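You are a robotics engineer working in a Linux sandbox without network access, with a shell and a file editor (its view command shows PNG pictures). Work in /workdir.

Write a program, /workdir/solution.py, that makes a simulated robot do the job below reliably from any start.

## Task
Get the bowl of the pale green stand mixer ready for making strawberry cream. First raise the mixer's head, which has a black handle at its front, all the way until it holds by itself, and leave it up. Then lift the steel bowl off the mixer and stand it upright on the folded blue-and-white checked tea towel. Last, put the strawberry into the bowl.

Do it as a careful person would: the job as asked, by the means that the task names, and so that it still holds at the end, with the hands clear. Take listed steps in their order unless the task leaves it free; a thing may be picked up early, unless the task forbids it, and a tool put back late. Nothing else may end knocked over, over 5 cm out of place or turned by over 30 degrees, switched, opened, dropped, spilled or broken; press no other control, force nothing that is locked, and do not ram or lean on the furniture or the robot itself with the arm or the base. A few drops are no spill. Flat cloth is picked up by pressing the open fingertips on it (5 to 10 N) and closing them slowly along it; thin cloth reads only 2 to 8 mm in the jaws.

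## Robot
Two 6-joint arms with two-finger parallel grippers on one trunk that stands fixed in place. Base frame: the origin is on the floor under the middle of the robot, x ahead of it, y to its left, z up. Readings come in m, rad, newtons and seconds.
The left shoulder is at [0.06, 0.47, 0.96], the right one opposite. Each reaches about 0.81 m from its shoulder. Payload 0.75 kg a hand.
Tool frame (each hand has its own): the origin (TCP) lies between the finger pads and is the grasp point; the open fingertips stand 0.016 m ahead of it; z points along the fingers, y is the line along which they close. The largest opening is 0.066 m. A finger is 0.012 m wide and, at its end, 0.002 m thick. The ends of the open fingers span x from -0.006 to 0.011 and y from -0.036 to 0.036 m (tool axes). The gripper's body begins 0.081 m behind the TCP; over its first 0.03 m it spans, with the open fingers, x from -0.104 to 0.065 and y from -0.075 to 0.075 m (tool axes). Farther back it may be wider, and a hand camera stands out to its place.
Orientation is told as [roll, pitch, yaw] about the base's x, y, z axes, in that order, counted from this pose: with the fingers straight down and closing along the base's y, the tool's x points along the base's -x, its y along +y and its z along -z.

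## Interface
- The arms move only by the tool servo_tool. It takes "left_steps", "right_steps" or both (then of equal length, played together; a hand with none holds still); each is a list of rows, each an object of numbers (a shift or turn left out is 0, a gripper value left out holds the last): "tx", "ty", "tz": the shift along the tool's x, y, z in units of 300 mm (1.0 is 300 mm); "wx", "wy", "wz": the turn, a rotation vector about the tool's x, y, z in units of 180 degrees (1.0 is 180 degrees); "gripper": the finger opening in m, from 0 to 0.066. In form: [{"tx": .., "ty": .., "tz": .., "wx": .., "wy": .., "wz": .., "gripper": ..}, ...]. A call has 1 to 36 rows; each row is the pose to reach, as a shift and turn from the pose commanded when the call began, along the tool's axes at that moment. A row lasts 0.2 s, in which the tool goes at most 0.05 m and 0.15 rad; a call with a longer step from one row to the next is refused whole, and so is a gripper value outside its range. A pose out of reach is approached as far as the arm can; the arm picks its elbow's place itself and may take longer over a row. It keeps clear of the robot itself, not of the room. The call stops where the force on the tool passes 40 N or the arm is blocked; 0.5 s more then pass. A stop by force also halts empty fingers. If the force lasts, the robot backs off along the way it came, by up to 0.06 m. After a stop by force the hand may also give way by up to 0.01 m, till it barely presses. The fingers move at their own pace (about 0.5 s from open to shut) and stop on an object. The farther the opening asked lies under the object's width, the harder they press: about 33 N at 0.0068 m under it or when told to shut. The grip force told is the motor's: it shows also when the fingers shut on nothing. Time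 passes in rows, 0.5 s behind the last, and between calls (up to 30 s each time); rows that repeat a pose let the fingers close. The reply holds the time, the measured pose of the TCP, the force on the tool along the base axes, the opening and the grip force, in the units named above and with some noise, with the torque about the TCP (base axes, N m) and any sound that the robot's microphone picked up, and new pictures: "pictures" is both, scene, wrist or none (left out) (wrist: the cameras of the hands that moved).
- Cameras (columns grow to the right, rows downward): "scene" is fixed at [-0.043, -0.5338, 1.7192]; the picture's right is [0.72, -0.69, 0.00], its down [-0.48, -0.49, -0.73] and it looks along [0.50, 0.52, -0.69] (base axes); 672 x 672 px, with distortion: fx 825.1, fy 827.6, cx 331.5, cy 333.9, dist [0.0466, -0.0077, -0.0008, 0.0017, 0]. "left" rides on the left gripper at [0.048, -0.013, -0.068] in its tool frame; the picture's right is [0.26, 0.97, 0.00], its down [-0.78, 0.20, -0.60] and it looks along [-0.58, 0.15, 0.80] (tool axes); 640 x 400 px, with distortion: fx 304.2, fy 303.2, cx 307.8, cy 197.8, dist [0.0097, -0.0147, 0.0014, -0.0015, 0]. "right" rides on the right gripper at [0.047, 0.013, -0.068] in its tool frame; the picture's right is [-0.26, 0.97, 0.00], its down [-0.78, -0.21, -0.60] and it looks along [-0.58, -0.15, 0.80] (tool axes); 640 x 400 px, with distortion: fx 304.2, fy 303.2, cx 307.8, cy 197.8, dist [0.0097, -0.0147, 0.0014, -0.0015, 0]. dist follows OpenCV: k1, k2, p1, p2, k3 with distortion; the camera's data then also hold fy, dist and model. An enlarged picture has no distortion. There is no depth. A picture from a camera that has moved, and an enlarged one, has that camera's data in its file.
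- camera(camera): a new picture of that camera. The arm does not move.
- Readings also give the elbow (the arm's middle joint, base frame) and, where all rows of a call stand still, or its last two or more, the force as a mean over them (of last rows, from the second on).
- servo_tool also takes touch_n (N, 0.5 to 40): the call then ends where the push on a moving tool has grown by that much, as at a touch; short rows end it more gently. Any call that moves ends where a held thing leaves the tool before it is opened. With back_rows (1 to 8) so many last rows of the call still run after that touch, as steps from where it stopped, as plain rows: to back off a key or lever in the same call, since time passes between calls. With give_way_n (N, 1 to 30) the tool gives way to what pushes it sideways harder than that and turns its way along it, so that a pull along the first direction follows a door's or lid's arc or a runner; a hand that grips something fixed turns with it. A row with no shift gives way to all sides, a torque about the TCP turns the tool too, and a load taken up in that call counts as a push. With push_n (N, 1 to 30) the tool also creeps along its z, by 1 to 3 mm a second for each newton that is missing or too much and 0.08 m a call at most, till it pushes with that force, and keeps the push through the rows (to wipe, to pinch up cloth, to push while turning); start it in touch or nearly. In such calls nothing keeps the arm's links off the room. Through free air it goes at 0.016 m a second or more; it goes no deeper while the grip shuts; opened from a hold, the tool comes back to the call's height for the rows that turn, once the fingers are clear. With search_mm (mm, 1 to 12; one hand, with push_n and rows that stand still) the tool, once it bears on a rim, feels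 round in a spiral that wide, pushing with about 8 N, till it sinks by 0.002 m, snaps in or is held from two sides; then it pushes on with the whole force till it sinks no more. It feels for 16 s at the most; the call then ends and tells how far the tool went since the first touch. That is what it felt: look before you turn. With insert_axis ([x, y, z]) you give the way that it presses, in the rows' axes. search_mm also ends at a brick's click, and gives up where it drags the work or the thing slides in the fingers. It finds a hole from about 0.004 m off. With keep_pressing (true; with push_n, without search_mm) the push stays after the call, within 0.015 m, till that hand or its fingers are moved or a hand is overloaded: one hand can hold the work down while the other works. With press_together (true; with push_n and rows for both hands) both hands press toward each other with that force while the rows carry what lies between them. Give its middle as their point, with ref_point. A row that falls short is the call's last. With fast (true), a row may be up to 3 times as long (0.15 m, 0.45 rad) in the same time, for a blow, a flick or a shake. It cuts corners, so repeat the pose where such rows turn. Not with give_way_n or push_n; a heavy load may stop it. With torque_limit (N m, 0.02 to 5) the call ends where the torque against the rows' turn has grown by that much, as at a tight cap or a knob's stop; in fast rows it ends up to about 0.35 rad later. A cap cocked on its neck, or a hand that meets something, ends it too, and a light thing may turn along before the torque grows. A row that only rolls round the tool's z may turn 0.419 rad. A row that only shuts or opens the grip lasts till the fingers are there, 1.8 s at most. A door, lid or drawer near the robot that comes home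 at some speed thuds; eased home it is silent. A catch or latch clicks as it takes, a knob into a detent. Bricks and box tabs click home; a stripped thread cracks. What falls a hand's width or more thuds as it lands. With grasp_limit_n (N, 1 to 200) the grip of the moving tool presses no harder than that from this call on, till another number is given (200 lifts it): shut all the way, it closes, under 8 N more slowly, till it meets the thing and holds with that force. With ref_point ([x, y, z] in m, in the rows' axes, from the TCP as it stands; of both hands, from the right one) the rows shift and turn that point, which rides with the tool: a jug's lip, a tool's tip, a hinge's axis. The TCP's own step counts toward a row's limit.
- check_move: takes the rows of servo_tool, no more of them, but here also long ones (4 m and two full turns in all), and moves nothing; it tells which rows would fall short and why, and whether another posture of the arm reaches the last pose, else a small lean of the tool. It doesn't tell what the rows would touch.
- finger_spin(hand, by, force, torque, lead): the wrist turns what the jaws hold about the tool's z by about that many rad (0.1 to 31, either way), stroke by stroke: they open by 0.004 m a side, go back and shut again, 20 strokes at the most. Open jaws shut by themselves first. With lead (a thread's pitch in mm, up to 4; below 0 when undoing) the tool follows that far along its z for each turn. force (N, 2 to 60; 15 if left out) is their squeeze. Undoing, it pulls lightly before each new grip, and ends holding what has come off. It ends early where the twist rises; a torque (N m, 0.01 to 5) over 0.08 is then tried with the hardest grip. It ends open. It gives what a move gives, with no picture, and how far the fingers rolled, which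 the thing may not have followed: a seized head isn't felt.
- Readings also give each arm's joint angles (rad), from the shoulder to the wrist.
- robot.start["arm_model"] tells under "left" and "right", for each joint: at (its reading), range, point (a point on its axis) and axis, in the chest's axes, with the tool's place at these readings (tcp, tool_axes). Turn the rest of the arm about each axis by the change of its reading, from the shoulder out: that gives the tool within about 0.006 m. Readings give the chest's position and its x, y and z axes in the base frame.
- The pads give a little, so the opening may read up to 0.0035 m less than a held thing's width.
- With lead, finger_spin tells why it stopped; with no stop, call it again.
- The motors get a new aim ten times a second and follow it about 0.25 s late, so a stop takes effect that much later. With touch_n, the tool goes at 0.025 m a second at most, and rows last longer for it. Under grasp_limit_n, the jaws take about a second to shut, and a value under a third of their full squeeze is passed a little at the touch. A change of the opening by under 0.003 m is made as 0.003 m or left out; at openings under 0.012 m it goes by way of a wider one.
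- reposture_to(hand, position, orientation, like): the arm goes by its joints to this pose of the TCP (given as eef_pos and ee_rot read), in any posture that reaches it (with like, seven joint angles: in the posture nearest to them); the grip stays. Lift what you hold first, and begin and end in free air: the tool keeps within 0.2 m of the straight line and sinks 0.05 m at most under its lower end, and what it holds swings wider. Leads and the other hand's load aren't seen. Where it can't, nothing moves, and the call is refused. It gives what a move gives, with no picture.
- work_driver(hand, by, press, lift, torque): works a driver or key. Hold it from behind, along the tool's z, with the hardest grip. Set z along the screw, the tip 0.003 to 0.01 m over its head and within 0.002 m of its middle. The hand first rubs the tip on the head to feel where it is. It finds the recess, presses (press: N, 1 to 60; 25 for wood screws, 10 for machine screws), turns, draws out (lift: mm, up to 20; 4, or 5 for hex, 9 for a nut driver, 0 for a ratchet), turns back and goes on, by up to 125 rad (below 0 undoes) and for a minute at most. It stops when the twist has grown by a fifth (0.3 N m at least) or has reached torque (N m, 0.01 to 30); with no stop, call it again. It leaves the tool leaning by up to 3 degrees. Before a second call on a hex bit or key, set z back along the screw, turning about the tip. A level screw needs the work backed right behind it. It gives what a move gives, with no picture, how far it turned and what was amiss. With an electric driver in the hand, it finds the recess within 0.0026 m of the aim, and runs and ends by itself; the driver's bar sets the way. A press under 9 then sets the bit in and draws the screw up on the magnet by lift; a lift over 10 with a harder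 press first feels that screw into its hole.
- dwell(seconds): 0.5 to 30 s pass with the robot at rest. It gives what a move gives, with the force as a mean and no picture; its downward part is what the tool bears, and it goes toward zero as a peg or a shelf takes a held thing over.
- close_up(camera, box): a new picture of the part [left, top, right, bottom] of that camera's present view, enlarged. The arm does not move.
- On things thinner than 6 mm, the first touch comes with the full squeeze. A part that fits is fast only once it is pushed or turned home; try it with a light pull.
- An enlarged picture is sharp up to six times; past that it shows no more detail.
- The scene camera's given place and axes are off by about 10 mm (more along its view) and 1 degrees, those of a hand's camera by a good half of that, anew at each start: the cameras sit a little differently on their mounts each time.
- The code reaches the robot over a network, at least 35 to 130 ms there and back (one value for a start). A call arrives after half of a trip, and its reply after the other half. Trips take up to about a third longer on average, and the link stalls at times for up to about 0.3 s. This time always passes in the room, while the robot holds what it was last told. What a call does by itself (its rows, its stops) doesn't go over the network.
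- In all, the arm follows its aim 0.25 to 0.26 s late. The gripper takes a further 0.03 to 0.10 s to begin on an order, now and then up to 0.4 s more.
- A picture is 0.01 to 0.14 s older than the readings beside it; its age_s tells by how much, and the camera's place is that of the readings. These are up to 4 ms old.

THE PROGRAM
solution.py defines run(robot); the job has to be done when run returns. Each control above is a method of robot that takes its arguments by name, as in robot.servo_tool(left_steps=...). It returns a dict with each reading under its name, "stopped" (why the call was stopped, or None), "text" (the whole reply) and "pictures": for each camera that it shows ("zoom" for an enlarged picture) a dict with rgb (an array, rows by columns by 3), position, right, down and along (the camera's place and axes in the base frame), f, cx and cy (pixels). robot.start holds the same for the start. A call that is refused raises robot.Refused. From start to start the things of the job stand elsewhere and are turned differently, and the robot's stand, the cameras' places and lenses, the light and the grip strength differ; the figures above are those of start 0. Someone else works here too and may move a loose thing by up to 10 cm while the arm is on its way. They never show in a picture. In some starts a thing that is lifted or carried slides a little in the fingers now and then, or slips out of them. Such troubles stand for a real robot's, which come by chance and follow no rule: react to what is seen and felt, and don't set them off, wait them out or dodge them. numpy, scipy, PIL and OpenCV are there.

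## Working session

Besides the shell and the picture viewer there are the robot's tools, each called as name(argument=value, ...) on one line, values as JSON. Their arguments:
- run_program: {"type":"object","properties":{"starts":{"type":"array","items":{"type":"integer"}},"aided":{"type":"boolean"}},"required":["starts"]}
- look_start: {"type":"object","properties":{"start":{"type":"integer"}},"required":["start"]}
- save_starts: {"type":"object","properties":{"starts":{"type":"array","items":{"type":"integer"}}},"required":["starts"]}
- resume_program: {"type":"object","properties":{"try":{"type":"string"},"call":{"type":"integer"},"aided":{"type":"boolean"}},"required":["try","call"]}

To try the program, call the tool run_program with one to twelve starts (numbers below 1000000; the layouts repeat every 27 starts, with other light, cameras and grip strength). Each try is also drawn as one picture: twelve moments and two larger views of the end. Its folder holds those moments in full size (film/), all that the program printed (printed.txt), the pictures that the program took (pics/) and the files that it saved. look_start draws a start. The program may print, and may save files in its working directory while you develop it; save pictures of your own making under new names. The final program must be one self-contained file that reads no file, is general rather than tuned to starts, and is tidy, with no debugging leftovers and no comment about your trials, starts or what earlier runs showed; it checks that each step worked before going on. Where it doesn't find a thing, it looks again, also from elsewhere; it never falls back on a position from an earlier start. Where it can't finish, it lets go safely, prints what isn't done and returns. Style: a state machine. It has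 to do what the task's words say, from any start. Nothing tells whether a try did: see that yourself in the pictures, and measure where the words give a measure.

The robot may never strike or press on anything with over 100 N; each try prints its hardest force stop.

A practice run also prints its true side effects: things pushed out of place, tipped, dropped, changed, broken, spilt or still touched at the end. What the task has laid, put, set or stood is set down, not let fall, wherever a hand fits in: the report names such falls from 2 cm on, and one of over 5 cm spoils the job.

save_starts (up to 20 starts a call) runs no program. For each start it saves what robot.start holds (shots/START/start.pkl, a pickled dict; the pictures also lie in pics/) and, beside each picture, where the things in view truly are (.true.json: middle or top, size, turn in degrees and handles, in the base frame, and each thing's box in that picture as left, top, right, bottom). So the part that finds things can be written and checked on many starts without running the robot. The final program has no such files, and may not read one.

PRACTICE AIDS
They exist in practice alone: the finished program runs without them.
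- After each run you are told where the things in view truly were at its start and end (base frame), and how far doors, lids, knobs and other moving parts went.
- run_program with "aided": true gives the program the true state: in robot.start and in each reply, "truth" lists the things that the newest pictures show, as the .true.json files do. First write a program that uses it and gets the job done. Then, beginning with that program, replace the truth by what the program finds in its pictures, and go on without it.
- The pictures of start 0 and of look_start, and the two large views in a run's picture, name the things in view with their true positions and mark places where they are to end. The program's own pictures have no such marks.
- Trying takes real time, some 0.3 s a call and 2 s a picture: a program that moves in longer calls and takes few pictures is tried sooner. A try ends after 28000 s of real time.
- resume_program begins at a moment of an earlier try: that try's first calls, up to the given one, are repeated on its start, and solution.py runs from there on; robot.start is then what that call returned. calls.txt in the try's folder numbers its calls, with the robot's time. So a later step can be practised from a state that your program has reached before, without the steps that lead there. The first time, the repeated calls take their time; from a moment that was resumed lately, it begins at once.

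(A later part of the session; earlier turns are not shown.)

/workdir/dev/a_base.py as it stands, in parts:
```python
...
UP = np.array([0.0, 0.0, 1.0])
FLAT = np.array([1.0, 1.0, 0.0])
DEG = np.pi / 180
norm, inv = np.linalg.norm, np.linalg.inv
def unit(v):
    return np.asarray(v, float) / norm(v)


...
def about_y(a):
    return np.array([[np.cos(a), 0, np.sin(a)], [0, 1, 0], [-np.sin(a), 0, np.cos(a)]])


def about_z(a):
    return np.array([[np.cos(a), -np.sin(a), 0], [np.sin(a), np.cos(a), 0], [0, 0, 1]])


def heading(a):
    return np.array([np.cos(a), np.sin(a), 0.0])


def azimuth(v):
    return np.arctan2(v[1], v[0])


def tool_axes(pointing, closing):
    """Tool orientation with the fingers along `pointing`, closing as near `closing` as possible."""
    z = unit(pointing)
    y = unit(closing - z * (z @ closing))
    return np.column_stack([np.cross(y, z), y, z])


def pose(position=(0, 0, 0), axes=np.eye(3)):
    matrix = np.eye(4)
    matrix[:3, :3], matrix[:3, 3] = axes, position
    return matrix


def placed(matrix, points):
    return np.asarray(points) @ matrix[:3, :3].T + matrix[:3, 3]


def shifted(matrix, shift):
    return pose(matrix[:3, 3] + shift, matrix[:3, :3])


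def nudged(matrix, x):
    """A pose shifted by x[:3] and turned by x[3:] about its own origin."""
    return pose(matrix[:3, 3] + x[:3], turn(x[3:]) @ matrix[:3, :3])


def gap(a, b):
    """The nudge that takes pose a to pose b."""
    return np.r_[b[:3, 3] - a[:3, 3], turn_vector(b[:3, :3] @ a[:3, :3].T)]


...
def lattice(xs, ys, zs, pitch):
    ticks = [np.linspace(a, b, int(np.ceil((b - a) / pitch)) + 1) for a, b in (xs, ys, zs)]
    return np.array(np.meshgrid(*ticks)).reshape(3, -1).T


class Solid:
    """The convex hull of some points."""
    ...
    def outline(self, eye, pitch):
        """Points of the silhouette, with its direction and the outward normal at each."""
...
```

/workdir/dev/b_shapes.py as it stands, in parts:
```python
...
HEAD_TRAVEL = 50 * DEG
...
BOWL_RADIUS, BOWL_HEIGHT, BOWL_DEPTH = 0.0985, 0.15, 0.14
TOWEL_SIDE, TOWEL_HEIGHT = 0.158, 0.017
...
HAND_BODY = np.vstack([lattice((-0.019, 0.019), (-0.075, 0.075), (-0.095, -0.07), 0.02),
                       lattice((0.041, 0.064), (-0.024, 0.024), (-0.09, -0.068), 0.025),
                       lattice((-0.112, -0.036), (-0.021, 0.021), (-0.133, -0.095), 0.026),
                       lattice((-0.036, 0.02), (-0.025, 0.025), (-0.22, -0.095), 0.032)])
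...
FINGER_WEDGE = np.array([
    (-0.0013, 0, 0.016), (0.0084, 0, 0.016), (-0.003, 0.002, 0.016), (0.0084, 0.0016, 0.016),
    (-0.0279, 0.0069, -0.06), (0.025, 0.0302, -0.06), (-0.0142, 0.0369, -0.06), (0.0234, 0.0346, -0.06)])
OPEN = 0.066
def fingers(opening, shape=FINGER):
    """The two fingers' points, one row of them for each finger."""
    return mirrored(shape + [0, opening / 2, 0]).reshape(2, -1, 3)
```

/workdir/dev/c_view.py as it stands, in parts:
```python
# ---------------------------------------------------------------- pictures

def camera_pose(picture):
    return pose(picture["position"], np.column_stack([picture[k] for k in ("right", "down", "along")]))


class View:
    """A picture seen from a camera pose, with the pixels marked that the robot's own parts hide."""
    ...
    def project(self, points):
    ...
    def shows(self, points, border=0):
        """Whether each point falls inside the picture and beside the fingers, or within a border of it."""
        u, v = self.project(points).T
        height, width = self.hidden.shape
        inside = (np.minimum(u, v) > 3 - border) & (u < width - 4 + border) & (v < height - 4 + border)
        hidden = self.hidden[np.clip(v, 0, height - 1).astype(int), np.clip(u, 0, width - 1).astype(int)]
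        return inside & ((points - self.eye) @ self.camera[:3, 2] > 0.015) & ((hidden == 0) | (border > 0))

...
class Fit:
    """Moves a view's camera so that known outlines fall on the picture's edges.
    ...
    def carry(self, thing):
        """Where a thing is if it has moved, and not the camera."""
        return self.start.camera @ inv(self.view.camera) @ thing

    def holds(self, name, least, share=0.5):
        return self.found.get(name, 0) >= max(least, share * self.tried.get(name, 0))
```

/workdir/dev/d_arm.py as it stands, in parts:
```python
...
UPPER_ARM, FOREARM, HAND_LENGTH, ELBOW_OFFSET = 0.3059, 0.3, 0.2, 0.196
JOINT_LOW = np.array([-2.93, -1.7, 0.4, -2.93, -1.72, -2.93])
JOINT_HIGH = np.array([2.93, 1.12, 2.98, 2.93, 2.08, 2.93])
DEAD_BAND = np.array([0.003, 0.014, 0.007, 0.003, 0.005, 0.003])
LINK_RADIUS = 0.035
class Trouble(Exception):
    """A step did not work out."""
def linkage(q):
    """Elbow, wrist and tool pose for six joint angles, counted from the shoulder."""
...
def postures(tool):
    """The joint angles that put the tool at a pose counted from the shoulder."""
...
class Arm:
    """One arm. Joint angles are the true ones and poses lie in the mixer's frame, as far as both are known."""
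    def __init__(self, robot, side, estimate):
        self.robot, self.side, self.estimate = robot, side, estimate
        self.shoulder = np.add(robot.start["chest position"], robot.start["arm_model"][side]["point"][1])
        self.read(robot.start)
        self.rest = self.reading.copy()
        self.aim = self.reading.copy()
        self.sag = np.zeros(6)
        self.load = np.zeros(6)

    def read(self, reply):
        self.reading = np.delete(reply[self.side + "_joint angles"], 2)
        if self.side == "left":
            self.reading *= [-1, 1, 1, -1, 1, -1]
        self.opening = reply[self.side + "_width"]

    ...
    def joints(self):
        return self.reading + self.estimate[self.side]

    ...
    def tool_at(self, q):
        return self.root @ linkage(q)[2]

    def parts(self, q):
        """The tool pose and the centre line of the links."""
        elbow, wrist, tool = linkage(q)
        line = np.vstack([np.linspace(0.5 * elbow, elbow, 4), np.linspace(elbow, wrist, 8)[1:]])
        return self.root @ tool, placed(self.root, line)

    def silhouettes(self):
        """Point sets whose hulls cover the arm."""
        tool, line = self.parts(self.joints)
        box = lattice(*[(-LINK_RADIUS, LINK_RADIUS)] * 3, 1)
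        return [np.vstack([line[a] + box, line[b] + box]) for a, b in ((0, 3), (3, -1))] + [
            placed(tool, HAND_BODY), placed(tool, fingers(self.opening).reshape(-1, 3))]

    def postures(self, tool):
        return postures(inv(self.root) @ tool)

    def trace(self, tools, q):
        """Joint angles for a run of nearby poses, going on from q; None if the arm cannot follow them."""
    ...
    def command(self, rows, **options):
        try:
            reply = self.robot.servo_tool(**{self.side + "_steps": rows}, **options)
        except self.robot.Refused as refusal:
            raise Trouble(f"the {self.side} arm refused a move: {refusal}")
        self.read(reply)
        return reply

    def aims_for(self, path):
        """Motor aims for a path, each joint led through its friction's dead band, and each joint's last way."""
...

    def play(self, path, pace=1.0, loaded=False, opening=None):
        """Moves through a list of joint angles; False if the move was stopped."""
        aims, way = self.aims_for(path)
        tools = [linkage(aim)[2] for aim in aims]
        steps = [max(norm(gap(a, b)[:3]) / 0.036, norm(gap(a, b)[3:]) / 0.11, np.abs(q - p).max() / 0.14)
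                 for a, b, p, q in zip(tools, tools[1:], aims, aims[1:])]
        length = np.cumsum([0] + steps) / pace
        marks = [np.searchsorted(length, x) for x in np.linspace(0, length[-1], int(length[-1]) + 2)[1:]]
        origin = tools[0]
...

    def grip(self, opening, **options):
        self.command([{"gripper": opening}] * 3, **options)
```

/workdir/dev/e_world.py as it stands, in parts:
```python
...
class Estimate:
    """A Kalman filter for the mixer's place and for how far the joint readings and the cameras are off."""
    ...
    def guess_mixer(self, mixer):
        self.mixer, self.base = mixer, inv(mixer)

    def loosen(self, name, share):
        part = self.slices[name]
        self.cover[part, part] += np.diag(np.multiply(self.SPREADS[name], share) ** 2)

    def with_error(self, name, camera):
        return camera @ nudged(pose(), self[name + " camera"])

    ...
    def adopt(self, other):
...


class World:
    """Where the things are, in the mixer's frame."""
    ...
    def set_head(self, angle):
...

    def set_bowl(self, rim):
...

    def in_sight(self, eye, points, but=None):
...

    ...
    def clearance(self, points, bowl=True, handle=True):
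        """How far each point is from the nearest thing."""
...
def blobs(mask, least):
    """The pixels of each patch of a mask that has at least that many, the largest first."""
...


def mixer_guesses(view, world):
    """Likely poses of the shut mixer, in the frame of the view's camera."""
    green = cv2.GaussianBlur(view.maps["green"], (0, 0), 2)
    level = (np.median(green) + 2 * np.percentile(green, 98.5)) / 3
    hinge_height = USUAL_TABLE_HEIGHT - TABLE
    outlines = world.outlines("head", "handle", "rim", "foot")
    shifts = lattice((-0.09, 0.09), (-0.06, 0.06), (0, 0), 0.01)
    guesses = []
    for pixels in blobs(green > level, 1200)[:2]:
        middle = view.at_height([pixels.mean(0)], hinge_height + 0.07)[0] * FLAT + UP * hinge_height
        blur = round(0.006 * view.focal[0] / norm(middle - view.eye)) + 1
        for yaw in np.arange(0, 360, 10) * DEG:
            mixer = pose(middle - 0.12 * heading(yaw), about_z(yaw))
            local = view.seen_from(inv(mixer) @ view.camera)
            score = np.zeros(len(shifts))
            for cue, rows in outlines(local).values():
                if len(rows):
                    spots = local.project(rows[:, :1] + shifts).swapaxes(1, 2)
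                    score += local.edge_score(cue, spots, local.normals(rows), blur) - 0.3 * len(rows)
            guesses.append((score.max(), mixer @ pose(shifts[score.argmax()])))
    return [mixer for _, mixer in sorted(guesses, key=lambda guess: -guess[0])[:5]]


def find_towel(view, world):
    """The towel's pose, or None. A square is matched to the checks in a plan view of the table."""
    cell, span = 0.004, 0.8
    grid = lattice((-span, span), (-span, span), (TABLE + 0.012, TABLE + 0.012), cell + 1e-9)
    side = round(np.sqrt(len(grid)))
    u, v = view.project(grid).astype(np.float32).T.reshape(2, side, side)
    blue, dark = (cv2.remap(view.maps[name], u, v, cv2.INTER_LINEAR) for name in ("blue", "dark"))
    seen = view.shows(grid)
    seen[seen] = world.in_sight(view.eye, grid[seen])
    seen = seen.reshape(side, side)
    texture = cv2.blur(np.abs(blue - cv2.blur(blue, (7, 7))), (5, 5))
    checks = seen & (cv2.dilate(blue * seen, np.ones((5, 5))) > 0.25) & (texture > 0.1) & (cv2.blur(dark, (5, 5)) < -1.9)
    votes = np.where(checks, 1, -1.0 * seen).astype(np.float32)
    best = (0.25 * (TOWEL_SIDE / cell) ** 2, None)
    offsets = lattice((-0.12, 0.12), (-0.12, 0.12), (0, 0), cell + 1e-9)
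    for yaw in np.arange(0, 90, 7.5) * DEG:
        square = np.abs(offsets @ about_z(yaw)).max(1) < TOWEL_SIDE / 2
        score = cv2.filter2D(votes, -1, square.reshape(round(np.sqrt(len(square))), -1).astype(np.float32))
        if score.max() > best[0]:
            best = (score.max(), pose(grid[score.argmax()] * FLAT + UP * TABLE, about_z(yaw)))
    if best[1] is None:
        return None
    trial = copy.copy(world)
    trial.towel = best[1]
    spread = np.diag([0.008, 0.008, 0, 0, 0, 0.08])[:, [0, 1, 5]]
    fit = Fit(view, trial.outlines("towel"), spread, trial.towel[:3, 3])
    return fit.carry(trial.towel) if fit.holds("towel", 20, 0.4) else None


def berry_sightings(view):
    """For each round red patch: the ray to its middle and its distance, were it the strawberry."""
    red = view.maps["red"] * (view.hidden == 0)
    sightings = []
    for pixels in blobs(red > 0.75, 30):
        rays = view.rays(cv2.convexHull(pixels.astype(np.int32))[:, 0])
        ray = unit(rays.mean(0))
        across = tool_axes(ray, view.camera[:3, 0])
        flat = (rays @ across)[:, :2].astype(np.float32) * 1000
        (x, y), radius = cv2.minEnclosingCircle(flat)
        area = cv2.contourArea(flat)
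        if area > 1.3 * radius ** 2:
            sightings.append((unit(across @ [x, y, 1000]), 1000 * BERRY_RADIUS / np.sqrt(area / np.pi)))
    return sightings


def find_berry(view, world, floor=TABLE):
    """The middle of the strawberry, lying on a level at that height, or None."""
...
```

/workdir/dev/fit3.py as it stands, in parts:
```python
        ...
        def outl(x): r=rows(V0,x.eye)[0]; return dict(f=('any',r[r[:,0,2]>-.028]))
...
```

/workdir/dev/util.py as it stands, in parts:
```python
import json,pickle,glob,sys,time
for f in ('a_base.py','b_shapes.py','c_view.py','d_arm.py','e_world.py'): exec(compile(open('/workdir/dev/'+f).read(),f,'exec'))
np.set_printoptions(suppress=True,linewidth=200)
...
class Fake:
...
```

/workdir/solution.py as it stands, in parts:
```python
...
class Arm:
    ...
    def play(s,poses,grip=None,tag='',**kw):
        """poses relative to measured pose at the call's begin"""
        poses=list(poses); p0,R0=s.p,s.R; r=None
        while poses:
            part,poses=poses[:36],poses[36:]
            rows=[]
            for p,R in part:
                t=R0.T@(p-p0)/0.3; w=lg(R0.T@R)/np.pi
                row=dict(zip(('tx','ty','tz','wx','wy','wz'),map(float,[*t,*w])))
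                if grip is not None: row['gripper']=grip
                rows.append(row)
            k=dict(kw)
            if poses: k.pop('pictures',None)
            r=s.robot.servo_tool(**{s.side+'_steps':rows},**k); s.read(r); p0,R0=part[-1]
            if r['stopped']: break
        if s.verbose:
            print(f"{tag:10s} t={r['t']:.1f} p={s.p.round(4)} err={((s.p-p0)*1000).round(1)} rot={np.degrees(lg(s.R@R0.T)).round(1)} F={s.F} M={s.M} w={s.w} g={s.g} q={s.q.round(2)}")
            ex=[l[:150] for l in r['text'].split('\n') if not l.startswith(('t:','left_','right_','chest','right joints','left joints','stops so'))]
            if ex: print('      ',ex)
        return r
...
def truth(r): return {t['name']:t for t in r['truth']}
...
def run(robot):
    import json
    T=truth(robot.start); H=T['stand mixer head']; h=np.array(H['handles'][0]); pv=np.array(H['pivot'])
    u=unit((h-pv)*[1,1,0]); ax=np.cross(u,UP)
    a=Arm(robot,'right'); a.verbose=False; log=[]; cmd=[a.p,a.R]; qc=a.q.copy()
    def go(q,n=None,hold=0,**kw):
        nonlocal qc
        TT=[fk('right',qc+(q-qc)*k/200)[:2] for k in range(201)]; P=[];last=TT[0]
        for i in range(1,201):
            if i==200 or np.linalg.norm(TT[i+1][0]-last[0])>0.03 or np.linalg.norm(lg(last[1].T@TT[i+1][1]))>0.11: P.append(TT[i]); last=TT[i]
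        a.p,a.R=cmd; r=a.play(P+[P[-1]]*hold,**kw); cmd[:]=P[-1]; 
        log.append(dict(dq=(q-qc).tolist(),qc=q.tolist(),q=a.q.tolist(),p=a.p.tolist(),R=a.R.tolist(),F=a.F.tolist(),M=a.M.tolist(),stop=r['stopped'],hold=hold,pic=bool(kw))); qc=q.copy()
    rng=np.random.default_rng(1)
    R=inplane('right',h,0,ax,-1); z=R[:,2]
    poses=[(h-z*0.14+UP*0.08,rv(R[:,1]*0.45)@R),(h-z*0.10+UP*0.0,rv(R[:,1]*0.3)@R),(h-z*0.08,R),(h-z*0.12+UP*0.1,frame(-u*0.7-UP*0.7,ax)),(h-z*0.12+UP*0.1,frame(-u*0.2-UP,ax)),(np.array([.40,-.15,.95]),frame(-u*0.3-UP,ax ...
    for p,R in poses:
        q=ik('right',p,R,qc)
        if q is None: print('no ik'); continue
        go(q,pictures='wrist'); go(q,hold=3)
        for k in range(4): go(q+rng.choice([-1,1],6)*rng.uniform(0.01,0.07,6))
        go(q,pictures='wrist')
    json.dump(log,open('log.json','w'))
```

View /tmp/a.png

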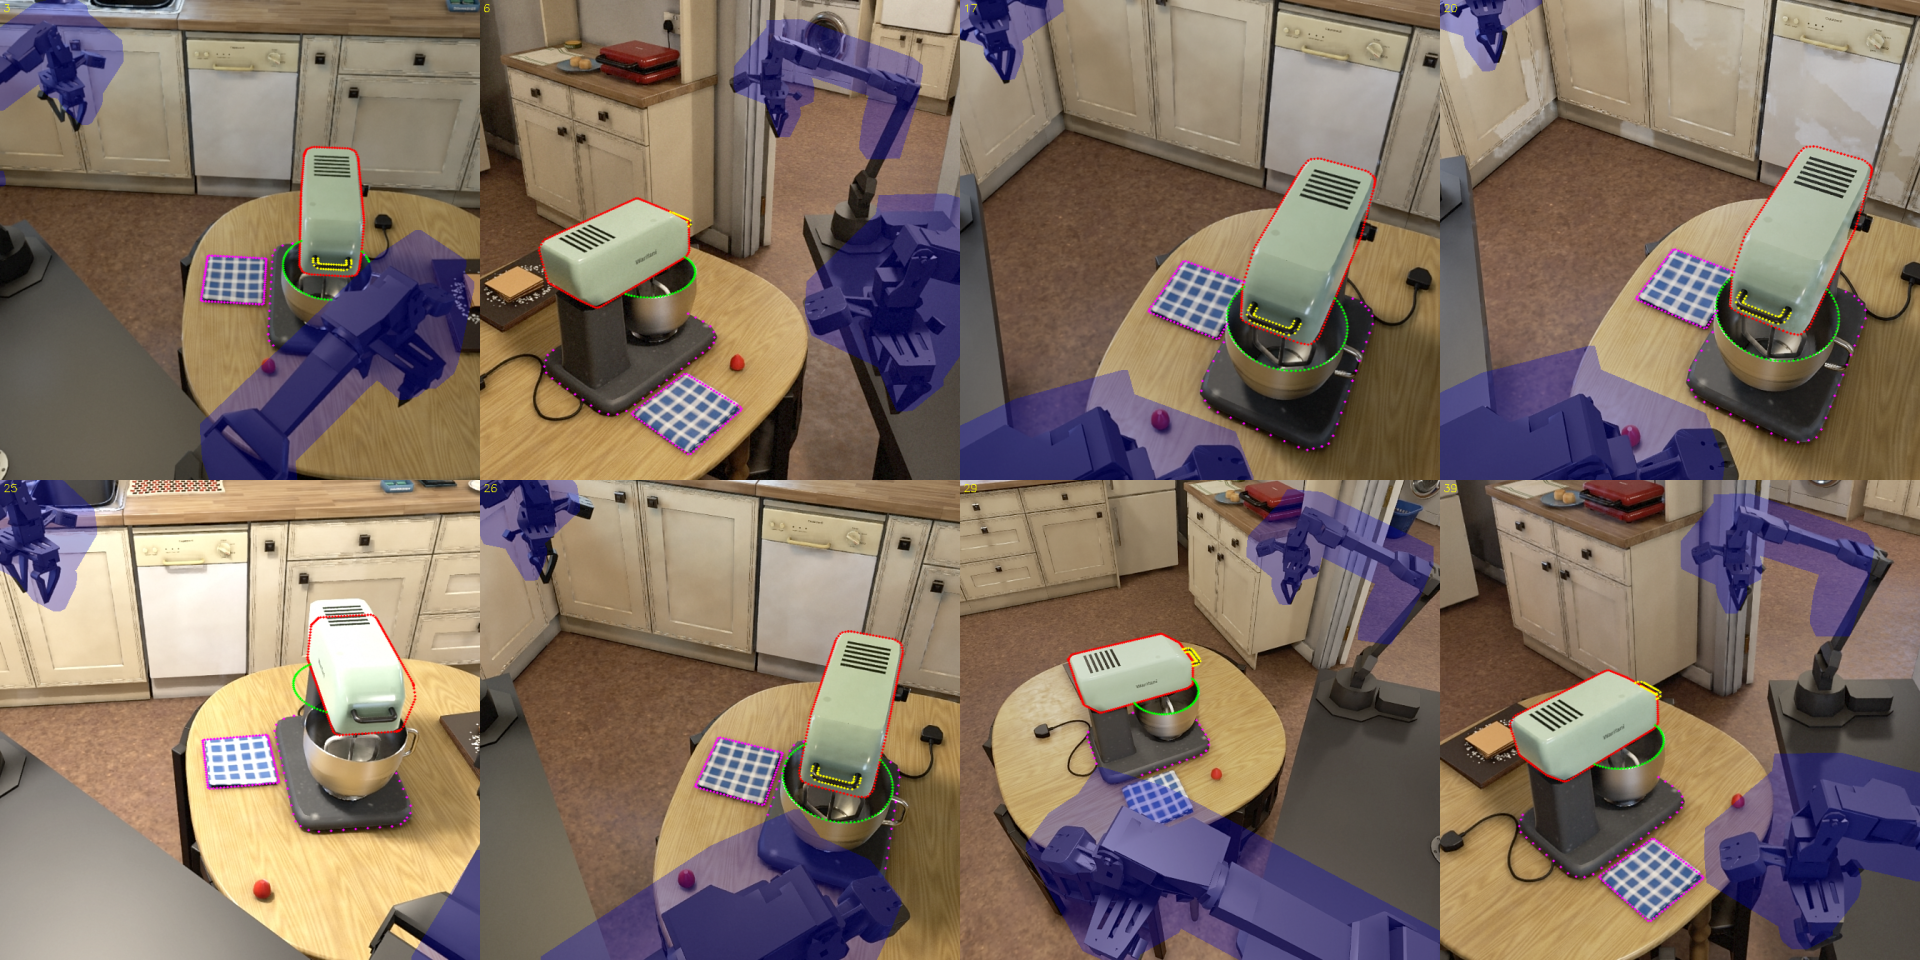

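```bash
cd /workdir/dev; python - <<'E'
s=open('e_world.py').read()
s=s.replace('''    shifts = lattice((-0.09, 0.09), (-0.06, 0.06), (0, 0), 0.01)''','''    shifts = lattice((-0.15, 0.15), (-0.08, 0.08), (0, 0), 0.01)''')
s=s.replace('''    return [mixer for _, mixer in sorted(guesses, key=lambda guess: -guess[0])[:5]]''','''    guesses = [mixer for _, mixer in sorted(guesses, key=lambda guess: -guess[0])]
    return guesses[:4] + [mixer for mixer in guesses[4:] if mixer[:3, 0] @ guesses[0][:3, 0] < 0][:2]''')
s=s.replace('''    red = view.maps["red"] * (view.hidden == 0)
''','').replace("blobs(red > 0.75, 30)",'blobs(view.maps["red"] > 0.75, 30)')
s=s.replace('''    seen = view.shows(grid)
    seen[seen] = world.in_sight(view.eye, grid[seen])
    seen = seen.reshape(side, side)
''','''    seen = view.shows(grid, 1)
    seen[seen] = world.in_sight(view.eye, grid[seen])
    seen, uncovered = seen.reshape(side, side), view.shows(grid).reshape(side, side)
''').replace("-1.0 * seen)","-1.0 * (seen & uncovered))")
s=s.replace('''    return fit.carry(trial.towel) if fit.holds("towel", 20, 0.4) else None''','''    if fit.holds("towel", 20, 0.4):
        return fit.carry(trial.towel)
    return trial.towel if best[0] > 0.7 * (TOWEL_SIDE / cell) ** 2 else None''')
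open('e_world.py','w').write(s)
E
python t4.py | awk '{print}' | grep -E "None|^(3|17|25|29|39) "
cat > f_plan.py <<'E'
# ---------------------------------------------------------------- planning

FULL_STRETCH = 0.598
FINGER_SPLAY, WALL_SLOPE = 5.5 * DEG, 3 * DEG
JOINT_COST = np.array([2, 2, 1.5, 0.7, 0.7, 0.4])


def between(a, b, pitch=0.012):
    """Poses on the straight way from a to b, without a."""
    step = gap(a, b)
    count = int(max(norm(step[:3]), 0.2 * norm(step[3:])) / pitch) + 1
    return [nudged(a, step * (k + 1) / count) for k in range(count)]


def along(tools, pitch=0.012):
    return [tools[0]] + [tool for a, b in zip(tools, tools[1:]) for tool in between(a, b, pitch)]


def backed(tool, distance):
    return shifted(tool, -distance * tool[:3, 2])


def overreach(arm, tool):
    """How far a pose lies beyond the arm's reach; negative within it."""
    return norm(backed(tool, HAND_LENGTH)[:3, 3] - arm.root[:3, 3]) - FULL_STRETCH


def within_reach(arm, tool):
    outward = unit(backed(tool, HAND_LENGTH)[:3, 3] - arm.root[:3, 3])
    return shifted(tool, -max(overreach(arm, tool), 0) * outward)


def travel(a, b):
    return np.abs(a - b) @ JOINT_COST


class HandleGrip:
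    """A hold on the head's handle: on its bar from the front, or on its corner from the side."""

    def __init__(self, arm, side, first, last, flip):
        self.arm, self.side, self.first, self.last, self.flip = arm, side, first, last, flip
        self.point = np.array([0.297, 0.029 * side, 0.056] if side else [0.302, 0, 0.056])

    def tool(self, angle):
        head = about_y(-angle)
        point = head @ self.point
        slant = self.first + (self.last - self.first) * angle / HEAD_TRAVEL
        if self.side:
            axes = head @ tool_axes([-np.sin(slant), -self.side * np.cos(slant), 0], self.flip * UP)
        else:
            pointing = unit((point - self.arm.root[:3, 3]) * FLAT) * np.cos(slant) + UP * np.sin(slant)
            axes = tool_axes(pointing, self.flip * np.cross(pointing, [0, 1, 0]))
        return pose(point, axes)

    def arc(self, start, end):
        angles = np.linspace(start, end, int(abs(end - start) / (2.5 * DEG)) + 2)
        return [within_reach(self.arm, self.tool(angle)) for angle in angles]


class RimGrip:
    """A pinch on the bowl's wall at a bearing, the hand tilted along the rim."""

    DEPTH = 0.048

    def __init__(self, arm, bearing, tilt, flip):
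        self.arm, self.bearing, self.tilt, self.flip = arm, bearing, tilt, flip
        self.depth = self.DEPTH * np.cos(tilt) ** 0.5

    def tool(self, bowl, rise=0.0, lean=0.0, out=0.0):
        """The pose of the pinch, or one on the way to it: higher, leaning outward, farther out."""
        radial = heading(self.bearing)
        tangent = np.cross(UP, radial)
        upward = UP * np.cos(WALL_SLOPE + lean) + radial * np.sin(WALL_SLOPE + lean)
        normal = np.cross(tangent, upward)
        back = (upward * np.cos(self.tilt) + tangent * np.sin(self.tilt)) * np.cos(FINGER_SPLAY) + normal * np.sin(FINGER_SPLAY)
        crossing = radial * (BOWL_RADIUS + out) - tangent * np.tan(self.tilt) * self.depth / 2
        tip = crossing - upward * (self.depth - rise)
        return bowl @ pose(tip + 0.016 * back, tool_axes(-back, self.flip * normal))


class Planner:
    def __init__(self, world, arms):
        self.world, self.arms = world, arms
        self.chance = np.random.default_rng(0)

    def hand_room(self, tool, opening=OPEN, world=None, **touching):
        """The hand's least distance from the things; the fingers may touch what is named as False."""
        world = world or self.world
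        tips = placed(tool, fingers(opening).reshape(-1, 3))
        return min(world.clearance(placed(tool, HAND_BODY)).min(), world.clearance(tips, **touching).min())

    def room(self, arm, q, opening=OPEN, world=None, **touching):
        """The same for the whole arm, which also keeps off the other arm and the robot's stand."""
        tool, line = arm.parts(q)
        other = next(a for a in self.arms.values() if a is not arm)
        other_tool, other_line = other.parts(other.joints)
        mine = np.vstack([line, placed(tool, HAND_BODY[::7]), tool[:3, 3]])
        theirs = np.vstack([other_line, placed(other_tool, HAND_BODY[::7]), other_tool[:3, 3]])
        apart = norm(mine[:, None] - theirs, axis=2).min() - 2 * LINK_RADIUS
        local = placed(inv(arm.root), mine[4:])
        off_stand = np.maximum(local[:, 0] - 0.13, local[:, 2] + 0.1).min()
        links = (world or self.world).clearance(line).min() - LINK_RADIUS
        return min(self.hand_room(tool, opening, world, **touching), links, apart, off_stand)

    def route(self, arm, goal, margin=0.04):
        """Joint angles that lead to the goal through free air, or None."""
        start = arm.joints
        ends = [(q, self.room(arm, q, arm.opening)) for q in (start, goal)]

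        def free(a, b):
            steps = np.linspace(a, b, int(travel(a, b) / 0.12) + 3)[1:-1]
            for q in self.chance.permutation(steps):
                needed = min(margin, *[room - 0.004 + 0.03 * travel(q, end) for end, room in ends])
                if self.room(arm, q, arm.opening) < needed:
                    return False
            return True

        if free(start, goal):
            return [goal]
        stray = np.array([0.3, 0.35, 0.35, 0.4, 0.5, 0.4])
        ways = [[start + (goal - start) * share + self.chance.normal(size=6) * stray * self.chance.uniform(0.2, 1.5)
                 for share in shares] for shares in [(0.5,), (0.2,), (0.8,), (0.1, 0.9), (0, 1)] * 150]
        ways = [way + [goal] for way in ways if (np.array(way) > JOINT_LOW).all() and (np.array(way) < JOINT_HIGH).all()]
        for way in sorted(ways, key=lambda way: sum(map(travel, [start] + way, way))):
            if all(self.room(arm, q, arm.opening) > margin for q in way[:-1]) and all(map(free, [start] + way, way)):
                return way
        return None

    def viewpoints(self, arm, target, distance, slopes=(35, 50, 65, 80), margin=0.07):
        """Joint angles from which the hand's camera has the target between the fingers, the nearest first."""
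        ray = unit([0, -0.25, 1])
        sight = tool_axes(ray, np.array([0.0, 1, 0]))
        options = []
        for bearing, slope, roll in itertools.product(range(0, 360, 20), slopes, range(0, 360, 30)):
            outward = heading(bearing * DEG) * np.cos(slope * DEG) + UP * np.sin(slope * DEG)
            axes = tool_axes(-outward, heading(bearing * DEG + np.pi / 2)) @ about_z(roll * DEG) @ sight.T
            options += arm.postures(pose(target + distance * outward, axes) @ inv(arm.mount))
        for q in sorted(options, key=lambda q: travel(q, arm.joints) + 3 * max(0.4 - abs(q[4]), 0)):
            if self.room(arm, q) > margin:
                yield q

    def handle_grip(self):
        """The best hold for raising the head from where it is, with the posture to start from."""
        worlds = [copy.copy(self.world) for _ in range(4)]
        for world, angle in zip(worlds, np.linspace(self.world.angle, HEAD_TRAVEL, 4)):
            world.set_head(angle)
        styles = [(0, first, last) for first in (-30, -15, 0) for last in range(-30, 25, 5) if last >= first]
        styles += [(side, slant, slant) for side in (1, -1) for slant in (10, 15, 20, 25, 30)]
        best = (-np.inf, None, None)
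        for arm, (side, first, last), flip in itertools.product(self.arms.values(), styles, (1, -1)):
            grip = HandleGrip(arm, side, first * DEG, last * DEG, flip)
            tools = [grip.tool(world.angle) for world in worlds]
            beyond = max(overreach(arm, tool) for tool in tools)
            if beyond > 0.012 or (not side and max(abs(tool[1, 2]) for tool in tools) > 0.6):
                continue
            room = min(self.hand_room(tools[0], 0.04, handle=False),
                       *[self.hand_room(tool, 0.02, world, handle=False) for tool, world in zip(tools, worlds)])
            for q in arm.postures(backed(tools[0], 0.09)):
                path = arm.trace(tools[:1] + grip.arc(self.world.angle, HEAD_TRAVEL), q)
                if path is not None:
                    score = (min(room, 0.012) - 0.5 * max(beyond + 0.02, 0) - 0.004 * abs(side)
                             - 0.0005 * (travel(arm.joints, q) + sum(map(travel, path, path[1:]))))
                    best = max(best, (score, grip, q), key=lambda option: option[0])
        return best[1:]


E
cat > g_job.py <<'E'
# ---------------------------------------------------------------- the job


class Job:
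    """A state machine: each state is a method that gives the next state."""

    def __init__(self, robot):
        self.robot = robot
        self.estimate, self.world = Estimate(), World()
        self.arms = {side: Arm(robot, side, self.estimate) for side in ("left", "right")}
        self.planner = Planner(self.world, self.arms)
        self.scene = None

    # Looking

    def picture(self, name):
        reply = self.robot.camera(camera=name)
        return reply["pictures"][name]

    def view(self, name, picture=None):
        """A view through a camera, and that camera's pose as a function of the estimate."""
        picture = picture or self.picture(name)
        given = camera_pose(picture)
        occluders = [points for side, arm in self.arms.items() if side != name for points in arm.silhouettes()]
        if name == "scene":
            def camera(estimate):
                return estimate.base @ estimate.with_error(name, given)
        else:
            arm = self.arms[name]
            reading, root = arm.reading, pose(arm.shoulder)
            mount = inv(root @ linkage(reading)[2]) @ given
            occluders += list(placed(arm.tool, fingers(arm.opening, FINGER_WEDGE)))

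            def camera(estimate):
                return estimate.base @ root @ linkage(reading + estimate[name])[2] @ estimate.with_error(name, mount)
        return View(picture, camera(self.estimate), occluders), camera

    def calibrate_camera(self, arm, picture):
        """Finds how a hand's camera sits on its mount from where it sees the fingers."""
        wedges = [Solid(points) for points in fingers(arm.opening, FINGER_WEDGE)]

        def outlines(view):
            rows = np.vstack([wedge.outline(view.eye, 0.002) for wedge in wedges])
            return {"fingers": ("any", rows[rows[:, 0, 2] > -0.03])}

        fit, after = self.estimate.fit(View(picture, arm.mount), lambda estimate: estimate.with_error(arm.side, arm.mount),
                                       outlines, (0.0005, 0.002))
        arm.calibrated = fit.holds("fingers", 40, 0.75)
        if arm.calibrated:
            self.estimate.adopt(after)

    def look(self, name, things=None, picture=None):
        """Takes a picture and corrects the estimate by the known things in it; gives the view and if that worked."""
        picture = picture or self.picture(name)
        if name != "scene":
            if not self.arms[name].calibrated:
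                self.calibrate_camera(self.arms[name], picture)
            self.estimate.loosen(name, 0.1)
        view, camera = self.view(name, picture)
        outlines = self.world.outlines(*(things or ("head", "handle", "rim", "foot")))
        fit, after = self.estimate.fit(view, camera, outlines, (0.001, 0.002 if name == "scene" else 0.004))
        self.last_fit = fit
        if not fit.holds(None, 25, 0.55):
            return view, False
        self.estimate.adopt(after)
        return fit.view, True

    def locate_mixer(self, name, picture=None):
        picture = picture or self.picture(name)
        self.estimate.guess_mixer(pose())
        view, camera = self.view(name, picture)
        options = []
        for guess in mixer_guesses(view, self.world):
            self.estimate.guess_mixer(guess)
            options.append(self.estimate.fit(view, camera, self.world.outlines("head", "handle", "rim", "foot"), (0.001, 0.002)))
        options = [option for option in options if option[0].holds("head", 40, 0.6) and option[0].holds("rim", 15, 0.65)]
        if not options:
            self.estimate.guess_mixer(pose())
            return False
        fit, after = max(options, key=lambda option: sum(option[0].found.values()))
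        self.estimate.adopt(after)
        self.world.towel, self.world.berry = find_towel(fit.view, self.world), find_berry(fit.view, self.world)
        return True

    def head_angle(self, view):
        """The head's angle as a view shows it, or None."""
        options = []
        for angle in np.arange(0, 55, 10) * DEG:
            trial = copy.copy(self.world)
            trial.set_head(angle)
            fit = Fit(view, trial.outlines("head", "handle"), np.array([[0, 0, 0, 0, 0.06, 0]]).T, np.zeros(3))
            if fit.holds("head", 25, 0.5):
                options.append((fit.found["head"] / (fit.tried["head"] + 20), angle + fit.x[4]))
        return max(options)[1] if options else None

    # Moving

    def settle(self, arm, goal, tolerance=0.003, **options):
        """Takes up what the soft joints have fallen short of a goal."""
        for _ in range(3):
            if norm(gap(arm.tool, arm.tool_at(goal)) * np.repeat([1, 0.1], 3)) < tolerance:
                return
            arm.play([goal], **options)

    def go(self, arm, goal, margin=0.04):
        """Goes to a posture through free air."""
        for _ in range(3):
            way = self.planner.route(arm, goal, margin)
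            if way is None:
                raise Trouble(f"the {arm.side} arm has no free way")
            if arm.play(way) and np.abs(arm.joints - goal).max() < 0.15:
                return
        raise Trouble(f"the {arm.side} arm does not get through")

    def slide(self, arm, tools, pace=0.5, tolerance=0.003, **options):
        """Follows a run of poses that begins about where the hand is."""
        path = arm.trace([within_reach(arm, tool) for tool in along(tools)], arm.joints)
        if path is None:
            raise Trouble(f"the {arm.side} arm cannot follow its way")
        if not arm.play(path[1:] or path, pace, **options):
            raise Trouble(f"the {arm.side} arm was stopped")
        self.settle(arm, path[-1], tolerance, **options)

    def inspect(self, arm, target, distance, tries=3, **options):
        """Gives views of a target from one place after another."""
        eyes = []
        for q in self.planner.viewpoints(arm, target, distance, **options):
            eye = (arm.tool_at(q) @ arm.mount)[:3, 3]
            if all(norm(eye - other) > 0.4 * distance for other in eyes) and self.planner.route(arm, q):
                self.go(arm, q)
                yield self.look(arm.side)
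                eyes.append(eye)
                if len(eyes) == tries:
                    return

    def get_bearings(self, arm, target):
        """Shows the mixer to a hand's camera, so that this arm knows where it is."""
        if not any(seen for _, seen in self.inspect(arm, target, 0.3, margin=0.09)):
            raise Trouble(f"the {arm.side} hand's camera does not make out the mixer")

    # States

    def find_mixer(self):
        for side, arm in self.arms.items():
            self.calibrate_camera(arm, self.robot.start["pictures"][side])
        if self.locate_mixer("scene", self.robot.start["pictures"]["scene"]):
            return self.grasp_handle
        raise Trouble("the mixer was not found")

    def grasp_handle(self):
        grip, _ = self.planner.handle_grip()
        if grip is None:
            raise Trouble("no hand reaches the head's handle")
        self.get_bearings(grip.arm, placed(self.world.head_pose, [0.27, 0, 0]))
        grip, start = self.planner.handle_grip()
        if grip is None:
            raise Trouble("no hand reaches the head's handle")
        self.hold, arm, angle = grip, grip.arm, self.world.angle
        self.go(arm, start)
        self.look(arm.side)
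        self.slide(arm, [backed(grip.tool(angle), distance) for distance in (0.09, 0.045)])
        self.look(arm.side)
        arm.grip(0.04)
        self.slide(arm, [backed(grip.tool(angle), distance) for distance in (0.045, 0.03)])
        self.slide(arm, [backed(grip.tool(angle), distance) for distance in (0.03, 0)], pace=0.3)
        arm.grip(0.0)
        if not 0.004 < arm.opening < 0.018:
            raise Trouble("the fingers missed the handle")
        return self.raise_head

    def raise_head(self):
        grip, arm = self.hold, self.hold.arm

        def polar(point):
            return np.arctan2(point[2], point[0])

        zero = polar(arm.tool[:3, 3]) - self.world.angle
        angle, stalls = self.world.angle, 0
        for _ in range(14):
            grip.point = about_y(angle) @ arm.tool[:3, 3]
            path = arm.trace(grip.arc(angle, min(angle + 10 * DEG, HEAD_TRAVEL + 2 * DEG)), arm.joints)
            if path is None:
                break
            arm.play(path[1:], 0.4, loaded=True)
            angle, before = polar(arm.tool[:3, 3]) - zero, angle
            print('angle', angle / DEG)
            stalls += angle - before < 0.7 * DEG and angle > HEAD_TRAVEL - 6 * DEG
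            if stalls == 2 or angle > HEAD_TRAVEL + DEG or arm.opening < 0.003:
                break
        self.world.set_head(np.clip(angle, 0, HEAD_TRAVEL))
        return self.release_handle

    def release_handle(self):
        arm = self.hold.arm
        arm.unload()
        arm.grip(0.024)
        self.hold.point = about_y(self.world.angle) @ arm.tool[:3, 3]
        tool = self.hold.tool(self.world.angle)
        self.slide(arm, [tool, backed(tool, 0.04), shifted(backed(tool, 0.09), 0.02 * UP)], tolerance=0.02)
        arm.grip(OPEN)
        return self.check_head

    def check_head(self):
        view, _ = self.view("scene")
        angle = self.head_angle(view)
        print('seen angle', angle and angle / DEG)
        return None

    def run(self):
        state = self.find_mixer
        while state:
            state = state()


def run(robot):
    Job(robot).run()
E
python - <<'E'
s=open('/workdir/dev/d_arm.py').read()
s=s.replace('''        self.rest = self.reading.copy()
''','''        self.rest = self.reading.copy()
        self.mount = inv(pose(self.shoulder) @ linkage(self.reading)[2]) @ camera_pose(robot.start["pictures"][side])
        self.calibrated = False
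''')
s=s.replace('''    def grip(self''','''    def unload(self):
        """Stops bearing on what the hand holds."""
        self.load = np.zeros(6)
        self.follow(list(np.linspace(self.aim, self.reading + self.sag, 12)), 0.4)

    def grip(self''')
a=s.index('    def play('); b=s.index('    def unload')
s=s[:a]+'''    def follow(self, aims, pace):
        """Plays motor aims as rows of servo_tool; False if the move was stopped."""
        tools = [linkage(aim)[2] for aim in aims]
        steps = [np.r_[norm(gap(a, b).reshape(2, 3), axis=1) / [0.036, 0.11], np.abs(q - p) / 0.14].max()
                 for a, b, p, q in zip(tools, tools[1:], aims, aims[1:])]
        length = np.cumsum([0] + steps) / pace
        marks = np.searchsorted(length, np.linspace(0, length[-1], int(length[-1]) + 2)[1:])
        origin = tools[0]
        for first in range(0, len(marks), 36):
            part = marks[first:first + 36]
            rows = [gap(pose(), inv(origin) @ tools[mark]) / np.repeat([0.3, np.pi], 3) for mark in part]
            reply = self.command([dict(zip(("tx", "ty", "tz", "wx", "wy", "wz"), row.tolist())) for row in rows])
            self.aim, origin = aims[part[-1]], tools[part[-1]]
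            if reply["stopped"]:
                self.aim = self.reading.copy()
                return False
        return True

    def play(self, path, pace=1.0, loaded=False):
        """Moves through a list of joint angles and notes the sag, or the load; False if the move was stopped."""
        aims, way = self.aims_for(path)
        if not self.follow(aims, pace):
            return False
        lead = self.aim - self.reading - self.sag - self.load
        if np.abs(lead).max() > 0.15:
            self.aim = min(postures(linkage(self.aim)[2]), key=lambda q: np.abs(q - self.reading).sum(), default=self.aim)
            return True
        surplus = lead - np.where(way == 0, np.clip(lead, -DEAD_BAND, DEAD_BAND), DEAD_BAND * way)
        if loaded:
            self.load = self.load + surplus
        else:
            self.sag = self.sag + surplus
        return True

'''+s[b:]
open('/workdir/dev/d_arm.py','w').write(s)
s=open('/workdir/dev/c_view.py').read()
s=s.replace('''        return self.found.get(name, 0) >= max(least, share * self.tried.get(name, 0))''','''        """Whether enough of an outline, or with None of all of them, lies on edges."""
        names = [n for n in self.found if name in (n, None)]
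        return sum(self.found[n] for n in names) >= max(least, share * sum(self.tried[n] for n in names))''')
open('/workdir/dev/c_view.py','w').write(s)
s=open('/workdir/dev/util.py').read()
s=s.replace("'e_world.py')","'e_world.py','f_plan.py','g_job.py')")
open('/workdir/dev/util.py','w').write(s)
E
cat > t5.py <<'E'
from util import *
for s in(0,1,2,3,6,11):
    t=time.time(); J=Job(Fake(s)); J.find_mixer(); t1=time.time(); g,q=J.planner.handle_grip(); a=g.arm
    W=copy.copy(J.world); W.set_head(HEAD_TRAVEL); path=a.trace(g.arc(0,HEAD_TRAVEL),q); t2=time.time()
    v=next(J.planner.viewpoints(a,np.array([.27,0,0]),.3,margin=.09)); r=J.planner.route(a,v)
    print(s,[x.calibrated for x in J.arms.values()],a.side,g.side,round(g.first/DEG),round(g.last/DEG),g.flip,q.round(2),path[-1].round(2),'over',round(overreach(a,g.tool(HEAD_TRAVEL)),3),'room',round(J.planner.hand_room(g.tool(0),.04,handle=False),3),round(J.planner.hand_room(g.tool(HEAD_TRAVEL),.02,W,handle=False),3),'view',v.round(2),len(r),round(t1-t,1),round(t2-t1,1),round(time.time()-t2,1))
E
python t5.py
```

```text
3 [-31.  10. -11.] 1.4 head:160/174 handle:36/40 rim:41/44 foot:16/18 wrong 183 towel [2. 1.] berry [5. 0.] 2.1
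17 [-12.  12.  -4.] 1.3 head:148/174 handle:36/40 rim:61/65 foot:24/36 wrong 112 towel [-2.  1.] berry [0. 0.] 2.0
25 [-4. 41. -0.] 1.6 head:152/166 handle:36/40 rim:64/65 foot:26/34 wrong 133 towel [2. 0.] berry [4. 0.] 2.2
29 [-12.  -1.  -4.] -0.6 head:166/169 handle:36/39 rim:44/47 foot:16/24 wrong 135 towel [ 5. -2.] berry [ 3. -2.] 2.0
39 [-21.  11.   7.] 0.4 head:157/167 handle:19/31 rim:40/41 foot:28/32 wrong 135 towel [-3.  0.] berry [-1. -3.] 1.8
0 [True, True] right 0 0 20 1 [ 0.59  0.1   2.27  0.   -0.8  -1.57] [ 0.64  0.78  0.63  0.   -0.19 -1.51] over -0.006 room 0.011 0.008 view [ 0.2   0.04  1.56  0.76  1.21 -0.14] 1 2.5 0.2 0.1
1 [True, True] left -1 15 15 -1 [-1.05  0.78  1.11  1.65  1.34  2.81] [-0.67  0.33  1.05  1.16  0.93  2.7 ] over -0.046 room 0.012 0.012 view [-0.67  0.04  1.56  0.03  0.73 -1.14] 1 2.3 0.1 0.1
2 [True, True] right 0 0 15 1 [ 0.43 -0.12  2.57 -0.   -0.88 -1.57] [ 0.51  0.34  1.33  0.   -0.36 -1.49] over -0.088 room 0.012 0.01 view [-0.02 -0.13  1.66  0.59  1.36 -0.7 ] 1 2.4 0.3 0.1
3 [True, True] right 0 0 20 1 [ 0.6  -0.06  2.54  0.   -0.91 -1.57] [ 0.65  0.43  1.27  0.   -0.48 -1.52] over -0.077 room 0.011 0.009 view [ 0.18 -0.05  1.57  0.74  1.35  0.47] 1 2.4 0.3 0.1
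6 [True, True] right 0 0 15 1 [ 0.53  0.03  2.34 -0.   -0.8  -1.57] [ 0.59  0.62  0.85 -0.   -0.16 -1.51] over -0.024 room 0.011 0.011 view [ 0.09  0.02  1.56  0.78  1.3  -0.22] 1 2.4 0.2 0.1
11 [True, True] right 0 0 15 1 [ 0.48  0.14  2.22  0.   -0.79 -1.57] [ 0.54  0.81  0.52  0.   -0.02 -1.51] over 0.004 room 0.011 0.011 view [-0.    0.12  1.6   1.03  1.23  0.05] 1 2.4 0.1 0.1
```

```bash
cd /workdir/dev; cat > z_dev.py <<'E'


# ================= dev only
import pickle, base64, time as _time, traceback
np.set_printoptions(suppress=True, linewidth=220)
RESUME = None
class Spy:
    def __init__(s, robot): s.r = robot; s.start = robot.start; s.Refused = robot.Refused; s.n = 0; s.truth = {}; s.note(robot.start); s.job = None
    def note(s, r):
        for t in r.get('truth') or []: s.truth[t['name']] = t
    def __getattr__(s, name):
        def call(**kw):
            r = getattr(s.r, name)(**kw); s.n += 1; s.note(r); s.last = r
            if name == 'servo_tool':
                k = 'left' if 'left_steps' in kw else 'right'
                ex = [l[:170] for l in r['text'].split('\n') if l and not l.startswith(('t:', 'left_', 'right_', 'chest', 'right joints', 'left joints', 'stops so'))]
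                s.line = f"   #{s.n} t={r['t']:.0f} {k[0]} rows={len(kw[k+'_steps'])} F={r[k+'_wrist_force']} w={r[k+'_width']} g={r[k+'_grasp_force']}" + (f' {ex}' if ex else '')
            return r
        return call
_command = Arm.command
def command(self, rows, **o):
    r = _command(self, rows, **o); print(self.robot.line, 'p', (self.tool[:3, 3]*1e3).round().astype(int), 'q', self.joints.round(2)); return r
Arm.command = command
class DevJob(Job):
    def true_mixer(s):
        T = s.robot.truth
        if 'stand mixer head' not in T: return None
        H = T['stand mixer head']; return pose(H['pivot'], about_z(azimuth(np.cross(UP, H['axis']))))
    def draw(s, picture, view, outl, tag=''):
        im = (255*(picture['rgb'][..., ::-1]/255.)**.75).astype(np.uint8).copy()
        im[view.hidden > 0] = im[view.hidden > 0]*0.85+[30, 0, 0]
        for name, (cue, rows) in outl.items():
            if len(rows):
                for p in view.project(rows[view.shows(rows[:, 0]), 0]): cv2.circle(im, tuple((p*8).astype(int)), 9, {'green': (0, 0, 255), 'dark': (0, 255, 255), 'any': (0, 255, 0), 'blue': (255, 0, 255)}[cue], -1, cv2.LINE_AA, 3)
        cv2.putText(im, f'{s.robot.n} {tag}', (4, 16), 0, 0.6, (0, 255, 255), 2); cv2.imwrite(f'fit_{s.robot.n:03d}.jpg', im)
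    def picture(s, name):
        s.pic = Job.picture(s, name); return s.pic
    def look(s, name, things=None, picture=None):
        before = {k: a.tool for k, a in s.arms.items()}
        view, ok = Job.look(s, name, things, picture); f = s.last_fit; M = s.true_mixer()
        d = gap(before[name], s.arms[name].tool) if name != 'scene' else f.x
        print(f'  look#{s.robot.n}', name, ok, ' '.join(f'{k}:{f.found[k]}/{f.tried[k]}' for k in f.found), 'shift', (d[:3]*1e3).round(1), np.degrees(d[3:]).round(1), '|z|', norm(f.z).round(1), '' if M is None else 'mixer err '+str((gap(M, inv(s.estimate.base))*1e3).round()[[0, 1, 2, 5]]))
        s.draw(picture or s.pic, f.view, f.outlines(f.view), name); return view, ok
    def dump(s, name):
        D = dict(est={k: getattr(s.estimate, k) for k in ('x', 'cover', 'mixer', 'base')}, world=(s.world.angle, s.world.bowl, s.world.towel, s.world.berry), truth=s.robot.truth, n=s.robot.n,
                 arms={k: {n: v for n, v in a.__dict__.items() if n not in ('robot', 'estimate')} for k, a in s.arms.items()},
                 job={k: v for k, v in s.__dict__.items() if isinstance(v, (int, float, str, bool, list, dict, set, np.ndarray)) and k not in ('arms', 'pic')})
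        if isinstance(getattr(s, 'hold', None), (RimGrip, HandleGrip)): D['hold'] = (type(s.hold).__name__, s.hold.arm.side, {k: v for k, v in s.hold.__dict__.items() if k != 'arm'})
        pickle.dump(D, open(f'state_{s.robot.n:03d}_{name}.pkl', 'wb'))
    def perform(s, state):
        T = s.robot.truth
        print(f'== {state.__name__} call {s.robot.n} cpu {_time.process_time():.0f}', {k[-6:]: (v.get('now'), v['centre'], v.get('tilt')) for k, v in T.items()} if T else ''); s.dump(state.__name__)
        try: return state()
        except Trouble as e: print('   TROUBLE', e); raise
def restore(spy):
    D = pickle.loads(base64.b64decode(RESUME)); s = object.__new__(DevJob); s.robot = spy; s.estimate = Estimate(); s.estimate.__dict__.update(D['est']); s.world = World(); s.__dict__.update(D['job'])
    s.world.set_head(D['world'][0]); s.world.set_bowl(D['world'][1]); s.world.towel, s.world.berry = D['world'][2:]; s.arms = {}; spy.truth = {**D['truth'], **spy.truth}; spy.n = D['n']
    for k, v in D['arms'].items(): a = s.arms[k] = object.__new__(Arm); a.__dict__.update(v); a.robot, a.estimate = spy, s.estimate
    if 'hold' in D: s.hold = object.__new__(globals()[D['hold'][0]]); s.hold.__dict__.update(D['hold'][2]); s.hold.arm = s.arms[D['hold'][1]]
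    s.planner = Planner(s.world, s.arms); return s
def run(robot):
    spy = Spy(robot); job = restore(spy) if RESUME else DevJob(spy)
    try: job.run(getattr(job, FIRST) if RESUME else job.find_mixer)
    except Exception: print(traceback.format_exc())
    job.dump('end')
E
python - <<'E'
s=open('/workdir/dev/g_job.py').read()
a=s.index('    def run(self):')
s=s[:a]+'''    def perform(self, state):
        return state()

    def run(self, state):
        while state:
            state = self.perform(state)


def run(robot):
    job = Job(robot)
    job.run(job.find_mixer)
'''
open('/workdir/dev/g_job.py','w').write(s)
E
cat > build.sh <<'E'
#!/bin/bash
# build.sh [final] | build.sh dev [extra.py] [state.pkl first_state]
cd /workdir/dev
cat a_base.py b_shapes.py c_view.py d_arm.py e_world.py f_plan.py g_job.py > ../solution.py
if [ "$1" = dev ]; then cat z_dev.py >> ../solution.py; [ -n "$2" ] && [ "$2" != - ] && cat $2 >> ../solution.py
 if [ -n "$3" ]; then echo "RESUME='$(base64 -w0 $3)'; FIRST='$4'" >> ../solution.py; fi; fi
python -m py_compile ../solution.py
E
chmod +x build.sh; ./build.sh dev
```

```text
(no output)
```

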